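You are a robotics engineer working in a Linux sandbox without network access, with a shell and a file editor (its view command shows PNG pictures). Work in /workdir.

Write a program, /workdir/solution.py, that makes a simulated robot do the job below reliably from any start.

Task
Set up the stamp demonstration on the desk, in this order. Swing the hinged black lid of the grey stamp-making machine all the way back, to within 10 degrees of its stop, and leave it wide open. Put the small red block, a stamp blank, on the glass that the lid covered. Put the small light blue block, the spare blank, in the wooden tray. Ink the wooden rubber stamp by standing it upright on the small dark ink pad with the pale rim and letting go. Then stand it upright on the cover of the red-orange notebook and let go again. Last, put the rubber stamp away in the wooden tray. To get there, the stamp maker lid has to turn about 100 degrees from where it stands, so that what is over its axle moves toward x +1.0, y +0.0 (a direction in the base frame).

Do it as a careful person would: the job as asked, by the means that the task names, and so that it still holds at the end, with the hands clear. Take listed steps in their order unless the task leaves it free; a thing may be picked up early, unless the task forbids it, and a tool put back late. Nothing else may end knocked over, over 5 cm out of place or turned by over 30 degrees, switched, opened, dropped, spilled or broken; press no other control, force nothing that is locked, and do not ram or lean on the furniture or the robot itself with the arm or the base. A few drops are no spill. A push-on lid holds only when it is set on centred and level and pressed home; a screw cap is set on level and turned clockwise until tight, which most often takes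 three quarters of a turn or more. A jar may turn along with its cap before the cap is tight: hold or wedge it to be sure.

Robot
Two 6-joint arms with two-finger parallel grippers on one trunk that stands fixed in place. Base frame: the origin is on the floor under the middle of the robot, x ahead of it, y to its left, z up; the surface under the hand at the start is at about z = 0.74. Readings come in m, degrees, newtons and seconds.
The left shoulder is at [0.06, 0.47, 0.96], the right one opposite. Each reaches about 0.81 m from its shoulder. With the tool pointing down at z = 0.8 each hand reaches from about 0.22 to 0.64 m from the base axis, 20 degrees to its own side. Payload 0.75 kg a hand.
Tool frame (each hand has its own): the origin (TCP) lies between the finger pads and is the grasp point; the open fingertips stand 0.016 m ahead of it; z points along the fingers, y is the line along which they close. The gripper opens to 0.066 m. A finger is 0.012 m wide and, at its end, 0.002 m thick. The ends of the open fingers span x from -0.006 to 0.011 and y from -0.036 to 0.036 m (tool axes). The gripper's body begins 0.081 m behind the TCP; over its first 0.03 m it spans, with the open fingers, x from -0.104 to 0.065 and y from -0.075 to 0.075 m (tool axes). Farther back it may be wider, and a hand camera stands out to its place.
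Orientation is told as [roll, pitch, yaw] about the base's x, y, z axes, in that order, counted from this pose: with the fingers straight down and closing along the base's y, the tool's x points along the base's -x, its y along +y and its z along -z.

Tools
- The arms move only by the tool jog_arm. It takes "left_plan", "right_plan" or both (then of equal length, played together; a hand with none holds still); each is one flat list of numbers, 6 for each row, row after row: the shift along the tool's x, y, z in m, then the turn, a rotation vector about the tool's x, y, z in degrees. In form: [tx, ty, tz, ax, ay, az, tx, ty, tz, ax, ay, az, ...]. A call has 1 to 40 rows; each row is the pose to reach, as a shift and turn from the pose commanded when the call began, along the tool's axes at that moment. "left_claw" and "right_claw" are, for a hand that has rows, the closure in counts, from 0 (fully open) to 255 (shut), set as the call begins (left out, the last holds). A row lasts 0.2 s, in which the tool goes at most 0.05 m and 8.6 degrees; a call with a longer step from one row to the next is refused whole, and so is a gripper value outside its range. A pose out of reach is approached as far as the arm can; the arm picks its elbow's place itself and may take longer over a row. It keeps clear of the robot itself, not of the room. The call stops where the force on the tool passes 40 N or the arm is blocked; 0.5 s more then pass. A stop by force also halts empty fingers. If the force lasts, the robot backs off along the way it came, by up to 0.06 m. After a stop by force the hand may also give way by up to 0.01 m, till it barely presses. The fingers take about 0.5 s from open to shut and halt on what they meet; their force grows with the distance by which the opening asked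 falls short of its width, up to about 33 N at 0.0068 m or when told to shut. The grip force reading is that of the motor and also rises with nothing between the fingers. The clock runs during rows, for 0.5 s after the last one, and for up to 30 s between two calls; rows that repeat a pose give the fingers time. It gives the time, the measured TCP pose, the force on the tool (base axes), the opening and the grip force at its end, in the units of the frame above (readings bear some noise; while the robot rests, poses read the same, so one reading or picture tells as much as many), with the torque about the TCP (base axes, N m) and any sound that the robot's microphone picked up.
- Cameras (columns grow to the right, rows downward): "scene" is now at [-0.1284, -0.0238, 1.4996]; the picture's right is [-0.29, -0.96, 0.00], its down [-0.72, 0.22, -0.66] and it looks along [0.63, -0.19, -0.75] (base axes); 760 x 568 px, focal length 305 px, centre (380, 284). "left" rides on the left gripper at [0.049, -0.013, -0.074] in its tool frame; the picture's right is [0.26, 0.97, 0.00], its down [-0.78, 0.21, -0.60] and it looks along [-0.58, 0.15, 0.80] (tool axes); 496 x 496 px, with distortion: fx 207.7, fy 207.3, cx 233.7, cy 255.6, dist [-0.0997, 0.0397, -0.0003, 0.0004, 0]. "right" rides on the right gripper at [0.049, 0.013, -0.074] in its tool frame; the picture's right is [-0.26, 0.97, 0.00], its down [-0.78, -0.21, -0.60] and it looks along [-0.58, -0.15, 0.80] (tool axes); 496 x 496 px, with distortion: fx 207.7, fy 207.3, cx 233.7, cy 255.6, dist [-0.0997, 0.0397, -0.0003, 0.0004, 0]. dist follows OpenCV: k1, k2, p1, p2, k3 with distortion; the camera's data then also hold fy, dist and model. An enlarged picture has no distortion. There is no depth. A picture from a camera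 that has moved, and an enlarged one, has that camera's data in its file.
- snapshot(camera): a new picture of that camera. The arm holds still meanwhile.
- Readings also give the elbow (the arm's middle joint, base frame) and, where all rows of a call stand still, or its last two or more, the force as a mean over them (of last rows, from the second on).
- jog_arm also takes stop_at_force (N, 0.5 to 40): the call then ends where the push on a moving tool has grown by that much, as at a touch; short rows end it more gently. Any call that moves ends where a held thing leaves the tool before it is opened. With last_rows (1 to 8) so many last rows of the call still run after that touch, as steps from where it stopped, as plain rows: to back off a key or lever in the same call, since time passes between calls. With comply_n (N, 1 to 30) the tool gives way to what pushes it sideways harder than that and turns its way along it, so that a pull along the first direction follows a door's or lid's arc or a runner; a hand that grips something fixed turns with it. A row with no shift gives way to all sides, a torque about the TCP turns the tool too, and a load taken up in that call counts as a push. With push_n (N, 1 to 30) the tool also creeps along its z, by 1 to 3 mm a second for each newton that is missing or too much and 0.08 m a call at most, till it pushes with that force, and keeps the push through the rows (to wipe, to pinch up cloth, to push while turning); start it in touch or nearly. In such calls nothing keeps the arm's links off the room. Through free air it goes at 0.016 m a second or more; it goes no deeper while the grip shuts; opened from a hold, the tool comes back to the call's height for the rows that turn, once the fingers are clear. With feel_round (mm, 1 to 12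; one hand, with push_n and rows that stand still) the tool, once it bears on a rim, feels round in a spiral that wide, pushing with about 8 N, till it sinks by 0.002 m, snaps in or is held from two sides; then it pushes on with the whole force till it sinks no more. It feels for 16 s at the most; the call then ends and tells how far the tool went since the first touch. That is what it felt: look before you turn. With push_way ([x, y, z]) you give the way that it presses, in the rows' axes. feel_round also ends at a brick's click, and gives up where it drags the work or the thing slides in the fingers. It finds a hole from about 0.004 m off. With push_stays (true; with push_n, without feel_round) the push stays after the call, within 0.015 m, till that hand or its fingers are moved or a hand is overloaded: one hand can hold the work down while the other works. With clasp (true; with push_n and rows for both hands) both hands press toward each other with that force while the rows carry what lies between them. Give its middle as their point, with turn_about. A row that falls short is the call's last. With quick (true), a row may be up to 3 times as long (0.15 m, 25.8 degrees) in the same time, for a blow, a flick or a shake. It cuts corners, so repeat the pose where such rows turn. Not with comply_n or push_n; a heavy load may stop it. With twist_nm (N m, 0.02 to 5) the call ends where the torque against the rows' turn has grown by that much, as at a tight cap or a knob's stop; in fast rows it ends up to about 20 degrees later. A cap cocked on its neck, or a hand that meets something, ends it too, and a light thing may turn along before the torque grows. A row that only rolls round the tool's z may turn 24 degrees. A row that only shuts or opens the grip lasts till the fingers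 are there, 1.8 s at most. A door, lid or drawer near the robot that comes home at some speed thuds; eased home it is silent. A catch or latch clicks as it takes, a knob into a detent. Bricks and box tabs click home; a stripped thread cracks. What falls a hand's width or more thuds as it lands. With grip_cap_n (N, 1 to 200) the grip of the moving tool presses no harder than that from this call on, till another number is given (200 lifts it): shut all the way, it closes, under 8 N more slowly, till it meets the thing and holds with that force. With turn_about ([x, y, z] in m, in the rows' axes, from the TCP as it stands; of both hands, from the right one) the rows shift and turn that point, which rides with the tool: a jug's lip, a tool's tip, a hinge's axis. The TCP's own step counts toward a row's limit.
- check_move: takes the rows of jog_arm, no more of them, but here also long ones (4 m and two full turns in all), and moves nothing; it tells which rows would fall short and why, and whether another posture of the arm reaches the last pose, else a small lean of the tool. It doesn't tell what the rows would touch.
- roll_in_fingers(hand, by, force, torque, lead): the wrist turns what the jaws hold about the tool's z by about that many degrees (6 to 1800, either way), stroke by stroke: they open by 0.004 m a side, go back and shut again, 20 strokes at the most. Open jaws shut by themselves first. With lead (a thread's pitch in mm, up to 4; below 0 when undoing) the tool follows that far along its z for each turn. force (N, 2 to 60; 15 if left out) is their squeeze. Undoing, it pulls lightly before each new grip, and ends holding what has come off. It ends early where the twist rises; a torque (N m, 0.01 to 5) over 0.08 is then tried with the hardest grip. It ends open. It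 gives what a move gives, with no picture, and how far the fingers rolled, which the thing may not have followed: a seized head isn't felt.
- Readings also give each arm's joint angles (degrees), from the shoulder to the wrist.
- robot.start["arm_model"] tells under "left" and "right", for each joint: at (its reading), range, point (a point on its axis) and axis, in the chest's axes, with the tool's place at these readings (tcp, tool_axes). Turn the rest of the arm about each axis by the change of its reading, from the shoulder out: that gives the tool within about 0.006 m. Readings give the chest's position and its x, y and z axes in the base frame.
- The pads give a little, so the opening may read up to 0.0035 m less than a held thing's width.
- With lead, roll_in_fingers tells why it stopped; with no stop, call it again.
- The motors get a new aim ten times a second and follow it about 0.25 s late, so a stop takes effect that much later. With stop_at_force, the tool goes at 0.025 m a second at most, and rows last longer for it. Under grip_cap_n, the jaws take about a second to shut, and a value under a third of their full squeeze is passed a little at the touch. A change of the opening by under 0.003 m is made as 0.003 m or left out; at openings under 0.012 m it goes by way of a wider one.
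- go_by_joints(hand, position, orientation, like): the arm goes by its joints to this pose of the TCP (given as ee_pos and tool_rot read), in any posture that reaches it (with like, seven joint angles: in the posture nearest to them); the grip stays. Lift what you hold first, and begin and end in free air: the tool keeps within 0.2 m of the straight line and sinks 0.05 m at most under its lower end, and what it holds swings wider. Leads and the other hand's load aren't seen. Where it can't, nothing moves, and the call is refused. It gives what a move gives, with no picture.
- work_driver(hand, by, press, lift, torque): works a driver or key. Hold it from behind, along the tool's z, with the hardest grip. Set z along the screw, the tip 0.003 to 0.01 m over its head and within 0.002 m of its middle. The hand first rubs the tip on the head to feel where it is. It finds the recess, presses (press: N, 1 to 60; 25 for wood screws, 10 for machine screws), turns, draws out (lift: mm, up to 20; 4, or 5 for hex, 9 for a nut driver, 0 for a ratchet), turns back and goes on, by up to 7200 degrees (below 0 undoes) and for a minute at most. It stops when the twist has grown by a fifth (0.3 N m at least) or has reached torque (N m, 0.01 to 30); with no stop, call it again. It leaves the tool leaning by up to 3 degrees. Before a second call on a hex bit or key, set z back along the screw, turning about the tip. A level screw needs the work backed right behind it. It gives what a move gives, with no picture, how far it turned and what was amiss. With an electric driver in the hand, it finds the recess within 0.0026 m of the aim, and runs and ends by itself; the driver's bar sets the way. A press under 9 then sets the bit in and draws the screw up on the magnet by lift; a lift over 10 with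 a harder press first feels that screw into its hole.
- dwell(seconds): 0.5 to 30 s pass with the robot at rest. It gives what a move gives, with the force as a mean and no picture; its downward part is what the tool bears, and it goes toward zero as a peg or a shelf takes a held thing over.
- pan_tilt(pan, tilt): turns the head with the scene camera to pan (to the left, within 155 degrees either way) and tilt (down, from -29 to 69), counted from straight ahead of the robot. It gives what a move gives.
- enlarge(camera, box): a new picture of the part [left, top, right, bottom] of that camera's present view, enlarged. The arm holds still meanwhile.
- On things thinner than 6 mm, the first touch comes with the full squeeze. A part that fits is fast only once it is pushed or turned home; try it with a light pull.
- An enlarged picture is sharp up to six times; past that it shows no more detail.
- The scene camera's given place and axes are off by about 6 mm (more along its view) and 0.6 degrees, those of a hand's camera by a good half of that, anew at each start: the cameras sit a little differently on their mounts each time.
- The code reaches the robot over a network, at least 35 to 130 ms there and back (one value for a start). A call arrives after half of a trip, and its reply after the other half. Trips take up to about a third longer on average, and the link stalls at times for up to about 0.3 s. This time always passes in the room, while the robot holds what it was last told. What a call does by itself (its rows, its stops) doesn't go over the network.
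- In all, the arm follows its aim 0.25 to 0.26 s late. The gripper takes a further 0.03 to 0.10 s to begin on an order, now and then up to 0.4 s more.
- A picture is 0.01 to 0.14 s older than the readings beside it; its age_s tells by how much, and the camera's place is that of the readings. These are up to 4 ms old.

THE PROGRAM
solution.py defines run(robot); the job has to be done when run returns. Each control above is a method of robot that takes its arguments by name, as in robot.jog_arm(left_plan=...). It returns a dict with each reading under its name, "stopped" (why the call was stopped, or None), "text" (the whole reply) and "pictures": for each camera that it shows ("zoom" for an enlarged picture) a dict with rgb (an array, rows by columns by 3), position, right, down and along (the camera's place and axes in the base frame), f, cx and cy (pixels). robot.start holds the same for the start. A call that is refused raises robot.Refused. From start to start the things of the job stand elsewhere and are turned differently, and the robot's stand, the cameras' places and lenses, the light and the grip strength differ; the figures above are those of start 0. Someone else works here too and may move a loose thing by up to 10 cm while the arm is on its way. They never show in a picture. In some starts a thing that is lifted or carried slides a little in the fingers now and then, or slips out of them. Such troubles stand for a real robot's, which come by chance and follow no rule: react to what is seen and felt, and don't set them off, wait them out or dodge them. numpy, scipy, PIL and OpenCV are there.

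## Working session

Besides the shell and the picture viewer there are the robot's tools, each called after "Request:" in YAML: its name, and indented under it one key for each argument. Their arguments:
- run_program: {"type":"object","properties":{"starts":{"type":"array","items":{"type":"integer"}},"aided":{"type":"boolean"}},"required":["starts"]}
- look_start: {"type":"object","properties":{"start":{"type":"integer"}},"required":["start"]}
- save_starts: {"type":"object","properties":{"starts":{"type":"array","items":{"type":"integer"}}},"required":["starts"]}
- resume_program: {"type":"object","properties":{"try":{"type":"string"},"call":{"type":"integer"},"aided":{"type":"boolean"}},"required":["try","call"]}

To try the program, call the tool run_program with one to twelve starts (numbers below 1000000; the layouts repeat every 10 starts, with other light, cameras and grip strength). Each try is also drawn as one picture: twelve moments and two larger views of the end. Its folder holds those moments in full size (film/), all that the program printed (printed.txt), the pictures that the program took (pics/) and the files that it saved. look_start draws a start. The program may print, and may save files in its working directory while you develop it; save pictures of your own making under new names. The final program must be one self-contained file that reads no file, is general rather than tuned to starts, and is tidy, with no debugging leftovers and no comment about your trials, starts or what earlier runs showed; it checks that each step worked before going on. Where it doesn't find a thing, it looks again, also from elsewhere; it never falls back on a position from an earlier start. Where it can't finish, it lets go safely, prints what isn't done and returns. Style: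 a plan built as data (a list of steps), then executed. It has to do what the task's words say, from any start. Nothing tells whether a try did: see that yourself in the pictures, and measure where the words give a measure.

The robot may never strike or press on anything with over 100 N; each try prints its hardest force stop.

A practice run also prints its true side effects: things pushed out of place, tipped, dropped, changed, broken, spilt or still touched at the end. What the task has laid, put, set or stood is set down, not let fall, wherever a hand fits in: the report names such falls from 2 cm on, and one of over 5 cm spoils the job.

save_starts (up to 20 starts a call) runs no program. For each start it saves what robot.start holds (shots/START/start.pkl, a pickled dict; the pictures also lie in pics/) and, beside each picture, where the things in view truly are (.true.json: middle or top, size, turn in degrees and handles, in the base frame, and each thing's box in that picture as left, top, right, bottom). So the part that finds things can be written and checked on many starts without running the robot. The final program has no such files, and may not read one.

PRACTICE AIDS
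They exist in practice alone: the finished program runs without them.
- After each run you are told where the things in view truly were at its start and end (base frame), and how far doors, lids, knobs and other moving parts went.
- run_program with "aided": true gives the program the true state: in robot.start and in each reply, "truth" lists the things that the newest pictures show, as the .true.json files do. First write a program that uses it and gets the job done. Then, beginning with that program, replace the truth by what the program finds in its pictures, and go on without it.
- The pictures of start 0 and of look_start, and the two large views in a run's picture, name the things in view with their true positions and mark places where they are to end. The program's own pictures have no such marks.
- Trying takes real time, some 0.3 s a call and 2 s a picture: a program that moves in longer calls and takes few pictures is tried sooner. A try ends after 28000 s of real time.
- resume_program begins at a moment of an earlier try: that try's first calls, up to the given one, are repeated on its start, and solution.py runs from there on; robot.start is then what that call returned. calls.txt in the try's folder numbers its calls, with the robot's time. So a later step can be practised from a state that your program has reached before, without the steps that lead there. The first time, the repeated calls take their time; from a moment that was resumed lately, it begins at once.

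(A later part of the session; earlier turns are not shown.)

```bash
cd /workdir && cat src/c_world.py && cat runs/028_start499/log.txt | head -150
```

```text
# ----------------------------------------------------------------------------- what is known

def variances(shifts, turns):
    """A covariance for a nudge, from its spread in metres and in degrees."""
    return np.diag(np.r_[np.broadcast_to(shifts, 3), np.radians(np.broadcast_to(turns, 3))] ** 2)


HEAD_ERROR = variances((0.004, 0.004, 0.007), 0.5)
MOUNT_ERROR = variances(0.0025, 0.35)
JOINT_ERROR = np.diag(np.radians([1.5, 1.5, 1.5, 3.5, 2.0, 2.0]) ** 2)
HAND_PLAY = variances(0.002, 0.5)
IN_FINGERS = variances((0.003, 0.0015, 0.003), (3, 7, 3))
SURE = 0.82  # until a thing has been seen with this merit, each picture is searched for a better fit


def on_surface(pose, shifts, degrees, lean=0.3):
    """The covariance of a thing that rests on a level surface, in its own axes."""
    axes = np.kron(np.eye(2), pose[:3, :3])
    return axes.T @ variances((shifts, shifts, 0.0003 + 0.0003 * lean), (lean, lean, degrees)) @ axes


def has_moved(before, now):
    step = step_between(before, now)
    return np.linalg.norm(step[:3]) > 0.015 or np.linalg.norm(step[3:]) > np.radians(15)


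def lies_over(top, half, point):
    return (np.abs(carry(invert(top), point[None])[0, :2]) < half).all()


def in_good_view(view, screen, name, place):
    """Whether a thing at that place is near enough, and seen steeply enough, to be judged."""
    ray = screen.camera[:3, 3] - place
    far = np.linalg.norm(ray)
    return far / view.focal < 0.0022 and ray[2] / far > THINGS[name].least_slant


def convincing(thing, fit):
    """Whether a fit is good enough to take it for a thing whose place was not known."""
    if fit is None or fit.share < 0.35 or fit.surprise > 20:
        return False
    if thing.coloured:
        return fit.support > 0.68 + 0.35 * (1 - fit.share)
    return fit.framed > 0.85 and fit.support > 0.75 and fit.clearness > 0.62


def rating(fit, pose):
    """A fit's merit; other things being equal, a thing is taken to stand upright."""
    return fit.merit - 0.04 * (pose[2, 2] < 0.5)


def in_fingers(pose):
    """The covariance, in its own axes, of a thing that may have slid from that pose in the tool."""
    axes = np.kron(np.eye(2), pose[:3, :3].T)
    axes[:3, 3:] = pose[:3, :3].T @ np.cross(np.eye(3), pose[:3, 3]).T
    return axes @ IN_FINGERS @ axes.T


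class World:
    """The things' poses and the errors of arms and cameras, kept in one Kalman filter.

    Each entry of the state has six numbers: joint offsets (radians) or a nudge of a pose.
    A held thing's pose is kept in the frame of the tool that holds it.
    """

    def __init__(self, robot):
        self.robot, self.readings = robot, robot.start
        errors = {"scene": HEAD_ERROR}
        for side in SHOULDERS:
            errors.update({side: MOUNT_ERROR, f"{side} joints": JOINT_ERROR, f"{side} play": HAND_PLAY})
        self.slot = {key: slice(6 * i, 6 * i + 6) for i, key in enumerate([*errors, *THINGS])}
        self.state = np.zeros(6 * len(self.slot))
        self.spread = np.zeros((len(self.state), len(self.state)))
        for key, error in errors.items():
            self.forget(key, error)
        self.poses, self.holder, self.lid = {}, {}, 0.0
        self.evidence = {}  # the merit of the best fit that speaks for each pose
        self.lost = {}  # where things were last seen that may have fallen since
        self.set_down = set()  # the things that were let go on purpose when last held
        self.failures = []  # tool poses at which picking up or setting down went wrong
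        self.head = View(robot.start["pictures"]["scene"])
        self.last_look = {side: self.read_tool(side) for side in SHOULDERS}
        self.mounts = {side: invert(self.read_tool(side)) @ View(robot.start["pictures"][side]).read_pose
                       for side in SHOULDERS}

    def forget(self, key, spread):
        slot = self.slot[key]
        self.spread[slot, :] = self.spread[:, slot] = self.state[slot] = 0
        self.spread[slot, slot] = spread

    def loosen(self, key, spread):
        self.spread[self.slot[key], self.slot[key]] += spread

    # the arms

    def read_tool(self, side):
        pose = shift(*self.readings[f"{side}_ee_pos"])
        pose[:3, :3] = Rotation.from_euler("xyz", self.readings[f"{side}_tool_rot"], degrees=True).as_matrix()
        return pose @ POINTING_DOWN

    def true_tool(self, side, reading, state):
        joints = joints_for(side, reading) + np.degrees(state[self.slot[f"{side} joints"]])
        return links(side, joints)[1] @ nudge(state[self.slot[f"{side} play"]])

    def tool(self, side):
        return self.true_tool(side, self.read_tool(side), self.state)

    def read_joints_for(self, side, tools):
        """What the arm's joints read when its tool truly has these poses."""
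        joints = joints_for(side, tools @ invert(nudge(self.state[self.slot[f"{side} play"]])))
        return joints - np.degrees(self.state[self.slot[f"{side} joints"]])

    def arm_balls(self, side):
        tool = self.tool(side)
        fingers = finger_balls(self.readings[f"{side}_finger_gap"])
        fingers = np.vstack([fingers, fingers * (0, 1, 1, 1)]) + (0, 0, 0, 0.002)
        elbow = links(side, joints_for(side, tool))[0]
        return [np.c_[carry(pose, balls[:, :3]), balls[:, 3]]
                for pose, balls in ((tool, fingers), (tool, HAND_BALLS), (elbow, FOREARM_BALLS))]

    # the things

    def pose(self, name):
        return self.tool(self.holder[name]) @ self.poses[name] if name in self.holder else self.poses[name]

    def stance(self, name):
        return THINGS[name].stance(self.pose(name))

    def held_by(self, side):
        return next((name for name, holder in self.holder.items() if holder == side), None)

    def take_hold(self, name, side):
        self.poses[name] = invert(self.tool(side)) @ self.poses[name]
        self.holder[name] = side
        self.lost.pop(name, None)
        self.set_down.discard(name)
        self.forget(name, in_fingers(self.poses[name]))

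    def let_go(self, name):
        """The thing is taken to settle on whatever lies under it."""
        rest = THINGS[name].rest_near(self.pose(name))
        foot = self.pose(name) @ invert(rest)
        del self.holder[name]
        self.set_down.add(name)
        heading = np.degrees(np.arctan2(foot[1, 0], foot[0, 0]))
        self.poses[name] = shift(*foot[:2, 3], self.level_under(name, foot[:3, 3])) @ turn("z", heading) @ rest
        self.forget(name, on_surface(self.poses[name], 0.004, 6))
        self.evidence[name] = SURE

    def lose(self, name):
        self.lost[name] = np.r_[self.pose(name)[:2, 3], DESK + 0.02]
        self.holder.pop(name, None)
        del self.poses[name], self.evidence[name]

    def is_sure_of(self, name):
        """Whether its place is known; that of a thing to be gripped has to be so beyond doubt."""
        return name in self.poses and (self.evidence[name] >= SURE or not isinstance(THINGS[name], Portable))

    def may_have_fallen(self, name):
        return name in self.lost and isinstance(THINGS[name], Portable)

    def layout(self):
        return {name: pose for name, pose in self.poses.items() if name not in self.holder}

    def confirm(self, layout):
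        """Make sure that the things are still as they were when a move was planned."""
        for name, pose in self.layout().items():
            if name not in layout or has_moved(layout[name], pose):
                raise Trouble(f"the {name} has been moved")

    def lid_pose(self, angle):
        return self.poses["stamp maker"] @ HINGE @ turn("y", angle) @ invert(HINGE)

    def solids(self, *but):
        solids = [solid.at(self.pose(name)) for name in self.poses if name not in but
                  for solid in THINGS[name].solids]
        if "stamp maker" in self.poses and "lid" not in but:
            solids += [solid.at(self.lid_pose(self.lid)) for solid in LID_SOLIDS + [LID_HANDLE]]
        return solids

    def obstacles(self, name, pose):
        """The solids around a thing at that pose, and those that lie no higher than its foot."""
        foot = THINGS[name].corners(pose)[:, 2].min()
        around, below = [ROBOT_BOARD], [DESK_SOLID]
        for solid in self.solids(name):
            (below if solid.corners()[:, 2].max() < foot + 0.004 else around).append(solid)
        return around, below

    def tops(self, but):
        """(pose, half size) of the level tops of the things, the highest first."""
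        return [(self.poses[name] @ pose, half) for name, pose, half in TOPS if name in self.poses and name != but]

    def surfaces(self, name):
        """The tops on which the thing may rest."""
        desk = [(shift(z=DESK), np.array([np.inf, np.inf]))]
        return self.tops(name) + desk if isinstance(THINGS[name], Portable) else desk

    def level_under(self, name, point):
        return next(top[2, 3] for top, half in self.surfaces(name) if lies_over(top, half, point))

    def patches(self, name):
        if name != "stamp maker":
            return THINGS[name].patches
        return THINGS[name].patches + (LID_FRONT if self.lid == 0 else [GLASS_PATCH])

    # looking

    def look(self, side, *wanted):
        """Look with a hand's camera."""
        return self.observe(side, View(self.robot.snapshot(camera=side)["pictures"][side]), wanted)

    def close_up(self, point, half):
        """An enlarged picture of the head's camera that shows this much around a point."""
        seen = carry(invert(self.head.read_pose), np.array([point]))[0]
        size = np.array(self.head.valid.shape[::-1])
        reach = np.minimum(self.head.focal * half / seen[2] * size / size[1], size / 2)
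        middle = np.clip(self.head.pixels(seen), reach, size - reach)
        box = np.r_[middle - reach, middle + reach].round().astype(int).tolist()
        return View(self.robot.enlarge(camera="scene", box=box)["pictures"]["zoom"])

    def glance(self, point, *wanted, half=0.2):
        """Look at a place with the head's camera."""
        return self.observe("scene", self.close_up(point, half), wanted)

    def measure_lid(self):
        """Find the angle at which the lid's outline lies best on the head's picture."""
        view = self.close_up((self.poses["stamp maker"] @ HINGE)[:3, 3], 0.23)
        self.observe("scene", view)
        screen = self.screen("scene", view, "lid")
        angles, scores = np.arange(0.0, LID_STOP + 6), []
        for angle in angles:
            pose = invert(screen.camera) @ self.lid_pose(angle)
            patches = LID_PATCHES + (LID_FRONT if angle < 45 else [])
            outline = Outline.of(view, pose, patches, screen, count=200)
            pixels = view.pixels(carry(pose, outline.points))
            scores.append(outline.best_shift(view, pixels, 1)[0] if outline.usable() else 0)
        print("lid scores", np.round(scores[::10], 2), np.round(scores[84:], 2), "best", angles[np.argmax(scores)], max(scores), self.truth_lid())  # DEV
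        if max(scores) < 0.3:
            raise Trouble("the lid is not to be seen")
        self.lid = angles[np.argmax(scores)]
        return self.lid

    def camera_pose(self, camera, view, state):
        error = nudge(state[self.slot[camera]])
        if camera == "scene":
            return view.read_pose @ error
        mount = self.mounts[camera]
        return self.true_tool(camera, view.read_pose @ invert(mount), state) @ mount @ error

    def screen(self, camera, view, name):
        own = () if name == "stamp maker" else (name,)
        solids = [solid for solid in [ROBOT_BOARD.at(shift(0.004))] + self.solids(*own) if solid.opaque]
        balls = [part for side in SHOULDERS for part in self.arm_balls(side)[:1 if side == camera else 3]]
        return Screen(self.camera_pose(camera, view, self.state), solids, np.vstack(balls))

    def expect(self, camera, view, name, pose):
        """The thing's pose in the camera's frame, and how that changes with the state."""
        def seen(state):
            own = pose @ nudge(state[self.slot[name]])
            if self.holder.get(name) == camera:
                return invert(self.mounts[camera] @ nudge(state[self.slot[camera]])) @ own
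            if name in self.holder:
                own = self.true_tool(self.holder[name], self.read_tool(self.holder[name]), state) @ own
            return invert(self.camera_pose(camera, view, state)) @ own

        expected, slopes = seen(self.state), np.zeros((6, len(self.state)))
        for key, slot in self.slot.items():
            if key == name or key.split()[0] in (camera, self.holder.get(name)):
                for i in range(slot.start, slot.stop):
                    state = self.state.copy()
                    state[i] += 1e-5
                    slopes[:, i] = step_between(expected, seen(state)) / 1e-5
        return expected, slopes

    def learn(self, slopes, expected_spread, fit):
        gain = self.spread @ slopes.T @ np.linalg.inv(expected_spread)
        self.state += gain @ fit.step
        self.spread -= gain @ (expected_spread - fit.spread) @ gain.T
        for name in self.poses:
            self.poses[name] = self.poses[name] @ nudge(self.state[self.slot[name]])
            self.state[self.slot[name]] = 0

    def fit(self, view, screen, name, expected, spread, aligned=False):
        """Fit a thing's outline.  Against the tray's wood, less of the wooden stamp's has to show."""
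        fit = fit_outline(view, expected, spread, self.patches(name), screen, aligned)
        if fit and name == "rubber stamp" and "tray" in self.poses:
            if lies_over(self.poses["tray"], TRAY_INSIDE + 0.015, (screen.camera @ expected)[:3, 3]):
                fit.support **= 0.7
        return fit

    def track(self, camera, view, name):
        """Refine a thing's pose.  True if it is there, False if it is not, None if that does not show."""
        screen = self.screen(camera, view, name)
        if not Outline.of(view, invert(screen.camera) @ self.pose(name), self.patches(name), screen).usable():
            return None
        if not in_good_view(view, screen, name, self.pose(name)[:3, 3]):
            return None
        expected, slopes = self.expect(camera, view, name, self.poses[name])
        spread = slopes @ self.spread @ slopes.T + variances(0.0004, 0.3)
        fit = self.fit(view, screen, name, expected, spread)
        self.note(camera, view, name, expected, fit)  # DEV
        if fit is None:
            return None
        movable = name != "stamp maker"
        trust = fit.support if fit.surprise < (14 if movable else 30) else 0
        if movable and trust < 0.8:
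            pose = self.poses[name]
            slack = 8 * in_fingers(pose) if name in self.holder else on_surface(pose, 0.02, 8)
            refit = self.fit(view, screen, name, expected, spread + slack)
            margin = 0.12 if name in self.holder else 0.12 / fit.share
            if convincing(THINGS[name], refit) and refit.support > trust + margin:
< truncated lines 315-433 >
...- tray*:- stam*:0.87/0.7/1 red *:0.99/0.9/0 rubb*:0.94/1.0/1 blue*:0.93/1.0/0 ink *:-
         red blank: true [0.481, -0.236, 0.759] yaw -134.0 tilt 0 foot 0.74 err [-5.5 10.8  0. ] 0 tilt~0
         rubber stamp: true [0.399, -0.277, 0.777] yaw -41.0 tilt 0 foot 0.74 err [-5.1  9.9 -0. ] 0 tilt~0
         blue blank: true [0.712, -0.305, 0.759] yaw 70.0 tilt 0 foot 0.74 err [-6.1 13.4  0. ] 1 tilt~0
  [1] scene () 1.9s stam:0.85/1.0/0 red :0.93/0.3/0 note*:1.00/0.7/3 tray*:0.97/1.0/1 ink *:-
         red blank: true [0.481, -0.236, 0.759] yaw -134.0 tilt 0 foot 0.74 err [-2.6  9.5  0. ] 1 tilt~0
         notebook: true [0.285, -0.113, 0.744] yaw -175.0 tilt 0 foot 0.74 err [-4.2  7.6 -0. ] 1 tilt~0
         tray: true [0.513, 0.16, 0.752] yaw 96.0 tilt 0 foot 0.74 err [-6.8 10.1  0. ] 0 tilt~0
  [2] scene () 1.1s note:1.00/1.0/2 stam:0.86/1.0/0 red :0.97/0.9/0 rubb:0.83/1.0/1 ink *:-
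         red blank: true [0.481, -0.236, 0.759] yaw -134.0 tilt 0 foot 0.74 err [-3.1 10.2  0. ] 1 tilt~0
         rubber stamp: true [0.399, -0.277, 0.777] yaw -41.0 tilt 0 foot 0.74 err [-3.1  9.3 -0. ] 0 tilt~0
         notebook: true [0.285, -0.113, 0.744] yaw -175.0 tilt 0 foot 0.74 err [-4.6  8.2 -0.1] 1 tilt~1
  [3] scene () 1.2s note:1.00/0.8/1 tray:0.96/1.0/0 stam:0.90/0.7/1 red :0.98/0.2/0 ink *:0.90/1.0/1/c0.83
         red blank: true [0.481, -0.236, 0.759] yaw -134.0 tilt 0 foot 0.74 err [-3.  10.5  0.1] 0 tilt~0
         notebook: true [0.285, -0.113, 0.744] yaw -175.0 tilt 0 foot 0.74 err [-4.6  8.6 -0.1] 1 tilt~1
         tray: true [0.513, 0.16, 0.752] yaw 96.0 tilt 0 foot 0.74 err [-7.1 11.2  0.1] 0 tilt~0
         ink pad: true [0.322, 0.165, 0.747] yaw 70.0 tilt 0 foot 0.74 err [-8.1  8.9 -0. ] 1 tilt~0
  [4] scene ('stamp maker',) 0.2s note:1.00/0.5/0 tray:0.97/0.5/0 stam:0.84/1.0/0 red :0.96/0.9/0 rubb:0.88/1.0/0 blue:0.87/0.8/0
         red blank: true [0.481, -0.236, 0.759] yaw -134.0 tilt 0 foot 0.74 err [-3.4 10.5  0. ] 1 tilt~0
         rubber stamp: true [0.399, -0.277, 0.777] yaw -41.0 tilt 0 foot 0.74 err [-3.5  9.6 -0.1] 0 tilt~1
         blue blank: true [0.712, -0.305, 0.759] yaw 70.0 tilt 0 foot 0.74 err [-2.9 13.1  0.1] 1 tilt~0
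         notebook: true [0.285, -0.113, 0.744] yaw -175.0 tilt 0 foot 0.74 err [-4.9  8.6 -0.2] 1 tilt~1
         tray: true [0.513, 0.16, 0.752] yaw 96.0 tilt 0 foot 0.74 err [-7.3 11.1 -0. ] 0 tilt~1
      l t=17.7 n=21 p=[0.358 0.101 0.957] lag=[-2.   4.1  2.9] 0.2 gap=0.0661 q=[-51.  25.  75.   0.  81.  -0.] 
  [5] left () 0.2s note:1.00/0.3/2 tray:0.86/0.7/4 stam:0.76/0.9/3 ink :0.98/1.0/2/c0.74
         notebook: true [0.285, -0.113, 0.744] yaw -175.0 tilt 0 foot 0.74 err [-5.1  6.  -0.2] 1 tilt~1
         tray: true [0.513, 0.16, 0.752] yaw 96.0 tilt 0 foot 0.74 err [-7.1  8.4  0.3] 1 tilt~1
         ink pad: true [0.322, 0.165, 0.747] yaw 70.0 tilt 0 foot 0.74 err [-7.7  5.8 -0.2] 1 tilt~0
      l t=22.8 n=21 p=[0.321 0.472 1.1  ] lag=[ 4.   0.6 -4. ] 1.6 gap=0.0661 q=[  1. -18. 101.  -1.  97.   1.] 
      r t=27.6 n=21 p=[ 0.33  -0.1    0.957] lag=[ 0.2 -2.8  2.8] 0.3 gap=0.0661 q=[54. 22. 80. -0. 79. 30.] 
  [6] right () 0.2s note:1.00/1.0/1 stam:0.84/0.7/1 red :0.96/0.4/0 rubb:0.97/1.0/1 ink :0.64/0.6/0/c0.46
         red blank: true [0.481, -0.236, 0.759] yaw -134.0 tilt 0 foot 0.74 err [-4.   5.9  0.2] 1 tilt~0
         rubber stamp: true [0.399, -0.277, 0.777] yaw -41.0 tilt 0 foot 0.74 err [-3.6  5.9 -0.2] 0 tilt~1
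         notebook: true [0.285, -0.113, 0.744] yaw -175.0 tilt 0 foot 0.74 err [-5.   4.4 -0.3] 1 tilt~1
         ink pad: true [0.322, 0.165, 0.747] yaw 70.0 tilt 0 foot 0.74 err [-7.9  4.5 -0. ] 1 tilt~0
      r t=31.4 n=14 p=[ 0.44  -0.329  0.967] lag=[ 0.7  1.6 -8.8] 1.4 gap=0.0661 q=[20. 11. 94.  0. 76. -0.] 
  [7] right () 0.2s note:1.00/0.3/1 stam:0.74/0.2/0 red :0.97/0.6/1 rubb:0.95/1.0/3 blue:0.97/1.0/1
         red blank: true [0.481, -0.236, 0.759] yaw -134.0 tilt 0 foot 0.74 err [-5.5  4.9  0.2] 1 tilt~0
         rubber stamp: true [0.399, -0.277, 0.777] yaw -41.0 tilt 0 foot 0.74 err [-5.4  4.5 -0.4] 0 tilt~0
         blue blank: true [0.712, -0.305, 0.759] yaw 70.0 tilt 0 foot 0.74 err [-5.1  6.9  0.2] 0 tilt~0
         notebook: true [0.285, -0.113, 0.744] yaw -175.0 tilt 0 foot 0.74 err [-6.3  4.1 -0.1] 1 tilt~1
done: find the things
   stroke right [24, 0, 16, 10]
      r t=33.6 n=2 p=[ 0.44  -0.327  0.966] lag=[ 0.9  1.6 -9. ] 1.3 gap=0.0338 q=[20. 11. 94.  1. 75. -0.] 
      r t=39.1 n=24 p=[ 0.38  -0.074  0.89 ] lag=[2.1 1.5 7.3] 1.0 gap=0.0338 q=[ 71.  31. 104. -85.  60.  40.] 
  [8] right () 0.1s stam:0.84/0.5/2
      r t=40.7 n=4 p=[ 0.403 -0.077  0.879] lag=[-1.  -0.8  3.3] 0.2 gap=0.0338 q=[ 68.  33. 103. -88.  57.  40.] 
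      r t=41.7 n=2 p=[ 0.404 -0.076  0.88 ] lag=[-0.3 -1.3  2.2] 0.1 gap=0.0338 q=[ 68.  34. 102. -88.  58.  40.] 
  [9] right () 0.1s stam:0.81/0.4/1
      r t=43.4 n=4 p=[ 0.425 -0.075  0.871] lag=[-1.4 -0.8  3.2] 0.3 gap=0.0338 q=[ 65.  36. 100. -89.  56.  40.] 
      r t=45.8 n=2 p=[ 0.429 -0.074  0.873] lag=[2.7 0.3 5.7] 0.7 gap=0.0076 q=[ 65.  36.  99. -90.  55.  40.] 
      r t=52.8 n=32 p=[ 0.57  -0.077  1.064] lag=[-1.7 -3.2  5.5] 0.7 gap=0.0065 q=[ 48.  28.  77. -82.  36.   6.] 
      r t=54.8 n=2 p=[ 0.57  -0.077  1.065] lag=[-1.4 -3.3  5.8] 0.7 gap=0.0224 q=[ 48.  28.  77. -83.  36.   6.] 
      r t=57.4 n=10 p=[ 0.496 -0.087  1.082] lag=[  4.2   3.4 -14.3] 1.3 gap=0.0224 q=[ 55.  16.  92. -85.  42.  12.] 
      r t=64.8 n=34 p=[ 0.319 -0.47   1.1  ] lag=[ 2.8 -0.3 -2.9] 0.9 gap=0.0224 q=[ -1. -19. 102.   1.  97.  -1.] 
  [10] scene () 0.2s tray:0.94/0.5/0 stam:0.91/0.8/1 red :0.96/0.9/0 rubb:0.93/0.8/0 blue:0.93/1.0/0
         red blank: true [0.481, -0.236, 0.759] yaw -134.0 tilt 0 foot 0.74 err [-5.9  4.6  0.2] 1 tilt~0
         rubber stamp: true [0.399, -0.277, 0.777] yaw -41.0 tilt 0 foot 0.74 err [-5.8  4.2 -0.3] -0 tilt~1
         blue blank: true [0.712, -0.305, 0.759] yaw 70.0 tilt 0 foot 0.74 err [-5.5  6.7  0.2] 0 tilt~0
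         tray: true [0.513, 0.16, 0.752] yaw 96.0 tilt 0 foot 0.74 err [-8.4  5.3  0.2] 0 tilt~1
lid scores [0.1  0.12 0.09 0.1  0.13 0.23 0.23 0.32 0.56 0.41 0.3 ] [0.51 0.51 0.51 0.51 0.49 0.46 0.41 0.36 0.36 0.35 0.34 0.33 0.33 0.31 0.42 0.39 0.3  0.32 0.33 0.34 0.35 0.33] best 82.0 0.7817197877154751 81.6
   stroke right [8, 0, 16, 10]
      r t=66.9 n=2 p=[ 0.318 -0.47   1.1  ] lag=[ 2.4 -0.5 -3. ] 1.1 gap=0.0 q=[ -1. -19. 102.   1.  97.  -1.] 
      r t=74.3 n=34 p=[ 0.471 -0.074  0.995] lag=[0.9 0.5 6.7] 0.8 gap=0.0 q=[  62.   30.   95. -100.   62.   35.] 
  [11] right () 0.1s tray:0.33/0.4/10 stam:0.98/0.2/1
      r t=76.8 n=8 p=[ 0.546 -0.076  0.983] lag=[-2.  -0.8  1.5] 0.5 gap=0.0 q=[  54.   37.   83. -101.   55.   30.] 
      r t=77.9 n=3 p=[ 0.547 -0.074  0.985] lag=[ -0.5   1.2 -13.6] 1.5 gap=0.0 q=[  54.   37.   83. -102.   54.   31.] 
  [12] right () 0.0s 
      r t=79.7 n=5 p=[ 0.569 -0.075  0.984] lag=[-2.6  0.4  2.1] 0.2 gap=0.0 q=[  52.   39.   78. -102.   52.   29.] 
      r t=82.9 n=13 p=[ 0.598 -0.074  0.982] lag=[ -4.    4.8 -20.7] 1.9 gap=0.0 q=[ 46.  37.  78. -98.  34.  23.] 
      r t=86.1 n=13 p=[ 0.487 -0.097  1.012] lag=[  2.9   1.9 -13.9] 1.5 gap=0.0 q=[  55.   19.  102. -100.   43.   31.] 
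      r t=93.3 n=33 p=[ 0.319 -0.47   1.099] lag=[ 2.9 -0.3 -4.4] 0.9 gap=0.0 q=[ -1. -18. 102.   1.  97.  -1.] 
  [13] scene () 0.2s tray:0.97/0.5/0 stam:0.91/0.8/1 red :0.98/0.9/0 rubb:0.92/0.8/0 blue:0.92/1.0/0
         red blank: true [0.481, -0.236, 0.759] yaw -134.0 tilt 0 foot 0.74 err [-6.1  4.8  0.2] 0 tilt~0
         rubber stamp: true [0.399, -0.277, 0.777] yaw -41.0 tilt 0 foot 0.74 err [-6.2  4.1 -0.3] -0 tilt~1
         blue blank: true [0.712, -0.305, 0.759] yaw 70.0 tilt 0 foot 0.74 err [-6.1  6.5  0.2] 0 tilt~0
         tray: true [0.513, 0.16, 0.752] yaw 96.0 tilt 0 foot 0.74 err [-8.7  5.1  0.1] 0 tilt~1
lid scores [0.1  0.1  0.08 0.09 0.1  0.2  0.22 0.23 0.45 0.41 0.49] [0.33 0.32 0.33 0.34 0.35 0.36 0.41 0.43 0.46 0.44 0.46 0.55 0.7  0.68 0.49 0.49 0.49 0.49 0.48 0.48 0.46 0.44] best 96.0 0.7021121619617274 96.8
done: swing the stamp maker's lid all the way back
  [14] scene ('stamp maker',) 0.2s note:1.00/0.5/0 tray:0.93/0.5/0 stam:0.91/1.0/1 red :0.95/0.9/0 rubb:0.85/1.0/0 blue:0.90/0.8/0
         red blank: true [0.481, -0.236, 0.759] yaw -134.0 tilt 0 foot 0.74 err [-6.2  4.9  0.1] 1 tilt~0
         rubber stamp: true [0.399, -0.277, 0.777] yaw -41.0 tilt 0 foot 0.74 err [-6.2  4.  -0.3] -0 tilt~1
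         blue blank: true [0.712, -0.305, 0.759] yaw 70.0 tilt 0 foot 0.74 err [-6.3  6.7  0.1] 0 tilt~0
         notebook: true [0.285, -0.113, 0.744] yaw -175.0 tilt 0 foot 0.74 err [-7.   3.4 -0.4] 1 tilt~1
         tray: true [0.513, 0.16, 0.752] yaw 96.0 tilt 0 foot 0.74 err [-9.  5. -0.] 0 tilt~1
  [15] scene ('red blank',) 0.2s note:1.00/0.5/0 stam:0.92/0.9/2 red :0.95/0.9/1 rubb:0.88/1.0/0 blue:0.94/1.0/0
         red blank: true [0.481, -0.236, 0.759] yaw -134.0 tilt 0 foot 0.74 err [-6.5  4.6  0.1] 1 tilt~0
         rubber stamp: true [0.399, -0.277, 0.777] yaw -41.0 tilt 0 foot 0.74 err [-6.1  4.  -0.3] -0 tilt~1
         blue blank: true [0.712, -0.305, 0.759] yaw 70.0 tilt 0 foot 0.74 err [-6.5  6.8 -0.1] 0 tilt~0
         notebook: true [0.285, -0.113, 0.744] yaw -175.0 tilt 0 foot 0.74 err [-7.1  3.3 -0.6] 1 tilt~1
   way red blank direct 3.079465037496247 right [None, np.float64(2.449478668594444)]
      r t=96.4 n=2 p=[ 0.318 -0.47   1.1  ] lag=[ 1.8 -0.1 -3.6] 0.9 gap=0.0661 q=[ -1. -19. 102.   1.  97.  -1.] 
      r t=102.7 n=27 p=[ 0.471 -0.238  0.833] lag=[-1.1  0.6  3. ] 0.4 gap=0.0661 q=[ 22.  27. 101.  27.  43. 129.] 
  [16] right ('red blank',) 0.1s stam:0.83/0.3/5 red :0.98/1.0/7 rubb:0.93/1.0/4
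         red blank: true [0.481, -0.236, 0.759] yaw -134.0 tilt 0 foot 0.74 err [-4.6  4.4 -0.3] 1 tilt~0
         rubber stamp: true [0.399, -0.277, 0.777] yaw -41.0 tilt 0 foot 0.74 err [-4.5  3.2 -1. ] -0 tilt~0
      r t=104.4 n=4 p=[ 0.473 -0.236  0.81 ] lag=[-2.8  2.   2.6] 0.7 gap=0.0661 q=[ 22.  30. 100.  28.  41. 127.] 
  [17] right ('red blank',) 0.2s red :0.98/1.0/0 rubb:0.90/1.0/1
         red blank: true [0.481, -0.236, 0.759] yaw -134.0 tilt 0 foot 0.74 err [-4.5  4.4 -0.2] 1 tilt~0
         rubber stamp: true [0.399, -0.277, 0.777] yaw -41.0 tilt 0 foot 0.74 err [-4.1  3.2 -1. ] 0 tilt~0
      r t=105.8 n=3 p=[ 0.476 -0.235  0.788] lag=[-2.2  0.7  3.4] 0.7 gap=0.0661 q=[ 22.  33. 100.  29.  38. 125.] 
  [18] right ('red blank',) 0.1s red :0.97/1.0/0 rubb:0.84/0.8/1
         red blank: true [0.481, -0.236, 0.759] yaw -134.0 tilt 0 foot 0.74 err [-4.5  4.5 -0.1] 1 tilt~0
         rubber stamp: true [0.399, -0.277, 0.777] yaw -41.0 tilt 0 foot 0.74 err [-4.   3.3 -1.1] 0 tilt~0
      r t=107.2 n=3 p=[ 0.479 -0.23   0.768] lag=[2.  2.3 6.1] 0.7 gap=0.0661 q=[ 23.  36. 100.  32.  34. 122.] 
  [19] right ('red blank',) 0.1s red :0.98/1.0/0 rubb:0.93/0.5/1
         red blank: true [0.481, -0.236, 0.759] yaw -134.0 tilt 0 foot 0.74 err [-4.5  4.4 -0.2] 1 tilt~1
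         rubber stamp: true [0.399, -0.277, 0.777] yaw -41.0 tilt 0 foot 0.74 err [-3.8  3.4 -0.9] 0 tilt~0
      r t=108.5 n=2 p=[ 0.475 -0.231  0.765] lag=[3.5 3.8 6. ] 1.1 gap=0.0661 q=[ 23.  36. 101.  32.  34. 122.] 
      r t=109.7 n=2 p=[ 0.475 -0.232  0.764] lag=[3.3 3.5 5.8] 1.0 gap=0.0338 q=[ 23.  36. 101.  32.  34. 122.] 
  [20] right ('red blank',) 0.1s red :0.99/0.6/6 rubb:0.90/0.3/0
         red blank: true [0.478, -0.235, 0.76] yaw -127.0 tilt 3 foot 0.74 err [-2.6  5.2 -0.4] 0 tilt~3
         rubber stamp: true [0.399, -0.277, 0.777] yaw -41.0 tilt 0 foot 0.74 err [-3.7  3.2 -0.9] 0 tilt~0
      r t=111.9 n=7 p=[ 0.472 -0.238  0.8  ] lag=[ -3.2   2.6 -12.5] 1.5 gap=0.0338 q=[ 22.  31. 101.  28.  40. 126.] 
  [21] right ('red blank',) 0.1s red :1.00/0.6/1 rubb:0.97/0.4/1
         red blank: true [0.475, -0.241, 0.795] yaw -127.0 tilt 3 foot 0.774 err [-2.2  5.6  0.7] 1 tilt~4
   way red blank direct 0.555666154947256 right [0]
      r t=127.0 n=40 p=[ 0.43  -0.195  0.94 ] lag=[-1.9 -2.   2. ] 0.8 gap=0.0338 q=[ 33.  15.  96.   9.  57. -15.] 
      r t=133.4 n=29 p=[ 0.515 -0.079  0.9  ] lag=[ 0.2 -1.9  2.2] 0.3 gap=0.0338 q=[  43.   44.   55.   -8.   66. -137.] 
  [22] right ('red blank', 'stamp maker') 0.1s note:1.00/0.3/1 tray:1.00/0.4/1 stam:0.95/0.6/4 red :0.95/0.6/2
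         red blank: true [0.519, -0.083, 0.893] yaw -180.0 tilt 4 foot 0.872 err [-5.4  5.1 -1.1] 1 tilt~5
         notebook: true [0.285, -0.113, 0.744] yaw -175.0 tilt 0 foot 0.74 err [-6.1  3.9 -0.5] 1 tilt~1
         tray: true [0.513, 0.16, 0.752] yaw 96.0 tilt 0 foot 0.74 err [-9.1  5.3  0.3] 0 tilt~1
      r t=134.9 n=3 p=[ 0.522 -0.075  0.884] lag=[ -0.4  -2.1 -18.2] 2.0 gap=0.0334 q=[  44.   44.   59.  -11.   59. -134.] 
  [23] right ('red blank', 'stamp maker') 0.1s note:1.00/0.3/0 tray:1.00/0.4/0 stam:0.96/0.4/1 red :0.96/0.6/1
         red blank: true [0.528, -0.08, 0.879] yaw 180.0 tilt 0 foot 0.86 err [-5.9  6.  -0.9] 0 tilt~2
         notebook: true [0.285, -0.113, 0.744] yaw -175.0 tilt 0 foot 0.74 err [-6.1  4.4 -0.5] 1 tilt~1
         tray: true [0.513, 0.16, 0.752] yaw 96.0 tilt 0 foot 0.74 err [-8.9  5.5  0.5] 0 tilt~1
      r t=136.8 n=5 p=[ 0.522 -0.074  0.877] lag=[1.4 0.4 1.8] 0.4 gap=0.0334 q=[  44.   44.   61.  -13.   57. -132.] 
  [24] right ('red blank', 'stamp maker') 0.1s note:1.00/0.3/0 tray:1.00/0.4/0 stam:0.96/0.4/1 red :0.95/0.6/0
         red blank: true [0.529, -0.079, 0.873] yaw 180.0 tilt 2 foot 0.853 err [-5.9  5.3 -1.6] 0 tilt~1
         notebook: true [0.285, -0.113, 0.744] yaw -175.0 tilt 0 foot 0.74 err [-6.   4.6 -0.5] 1 tilt~0
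         tray: true [0.513, 0.16, 0.752] yaw 96.0 tilt 0 foot 0.74 err [-8.7  5.7  0.7] 0 tilt~1
      r t=138.2 n=3 p=[ 0.521 -0.075  0.861] lag=[1.4 1.4 6.4] 0.4 gap=0.0334 q=[  44.   44.   62.  -13.   54. -131.] 
      r t=139.2 n=2 p=[ 0.522 -0.074  0.858] lag=[2.1 1.8 6.6] 0.4 gap=0.0334 q=[  44.   45.   63.  -14.   54. -131.] 
      down 3.8 left 0.8
      r t=140.2 n=2 p=[ 0.522 -0.074  0.856] lag=[2.1 2.4 8.9] 0.6 gap=0.0334 q=[  44.   45.   63.  -14.   53. -131.] 
      down 1.8 left -1.0
      r t=141.2 n=2 p=[ 0.522 -0.073  0.855] lag=[ 2.6  2.6 11.7] 0.8 gap=0.0334 q=[  44.   45.   63.  -14.   52. -131.] 
      down 1.2 left -2.2
  [25] right ('red blank',) 0.1s tray:0.89/0.3/0 stam:0.94/0.4/1 red :0.96/0.6/2
         red blank: true [0.53, -0.079, 0.851] yaw -179.0 tilt 0 foot 0.832 err [-6.5  6.1 -1.6] 0 tilt~2
         tray: true [0.513, 0.16, 0.752] yaw 96.0 tilt 0 foot 0.74 err [-8.5  5.8  0.8] 0 tilt~1
RELEASE red bl h-0/-2 t0
      r t=143.9 n=4 p=[ 0.522 -0.074  0.855] lag=[ 2.7  2.6 11.7] 0.8 gap=0.0524 q=[  44.   45.   63.  -14.   52. -131.] 
      r t=146.7 n=11 p=[ 0.512 -0.079  0.92 ] lag=[  0.1  -2.7 -24. ] 2.5 gap=0.0524 q=[  45.   39.   60.  -13.   62. -133.] 
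  [26] right ('red blank',) 0.4s note:0.97/0.7/1 tray:1.00/0.4/0 stam:0.94/0.6/1 red :0.97/1.0/4
         red blank: true [0.53, -0.079, 0.851] yaw -179.0 tilt 0 foot 0.832 err [-7.6  5.6 -0.1] 0 tilt~0
```

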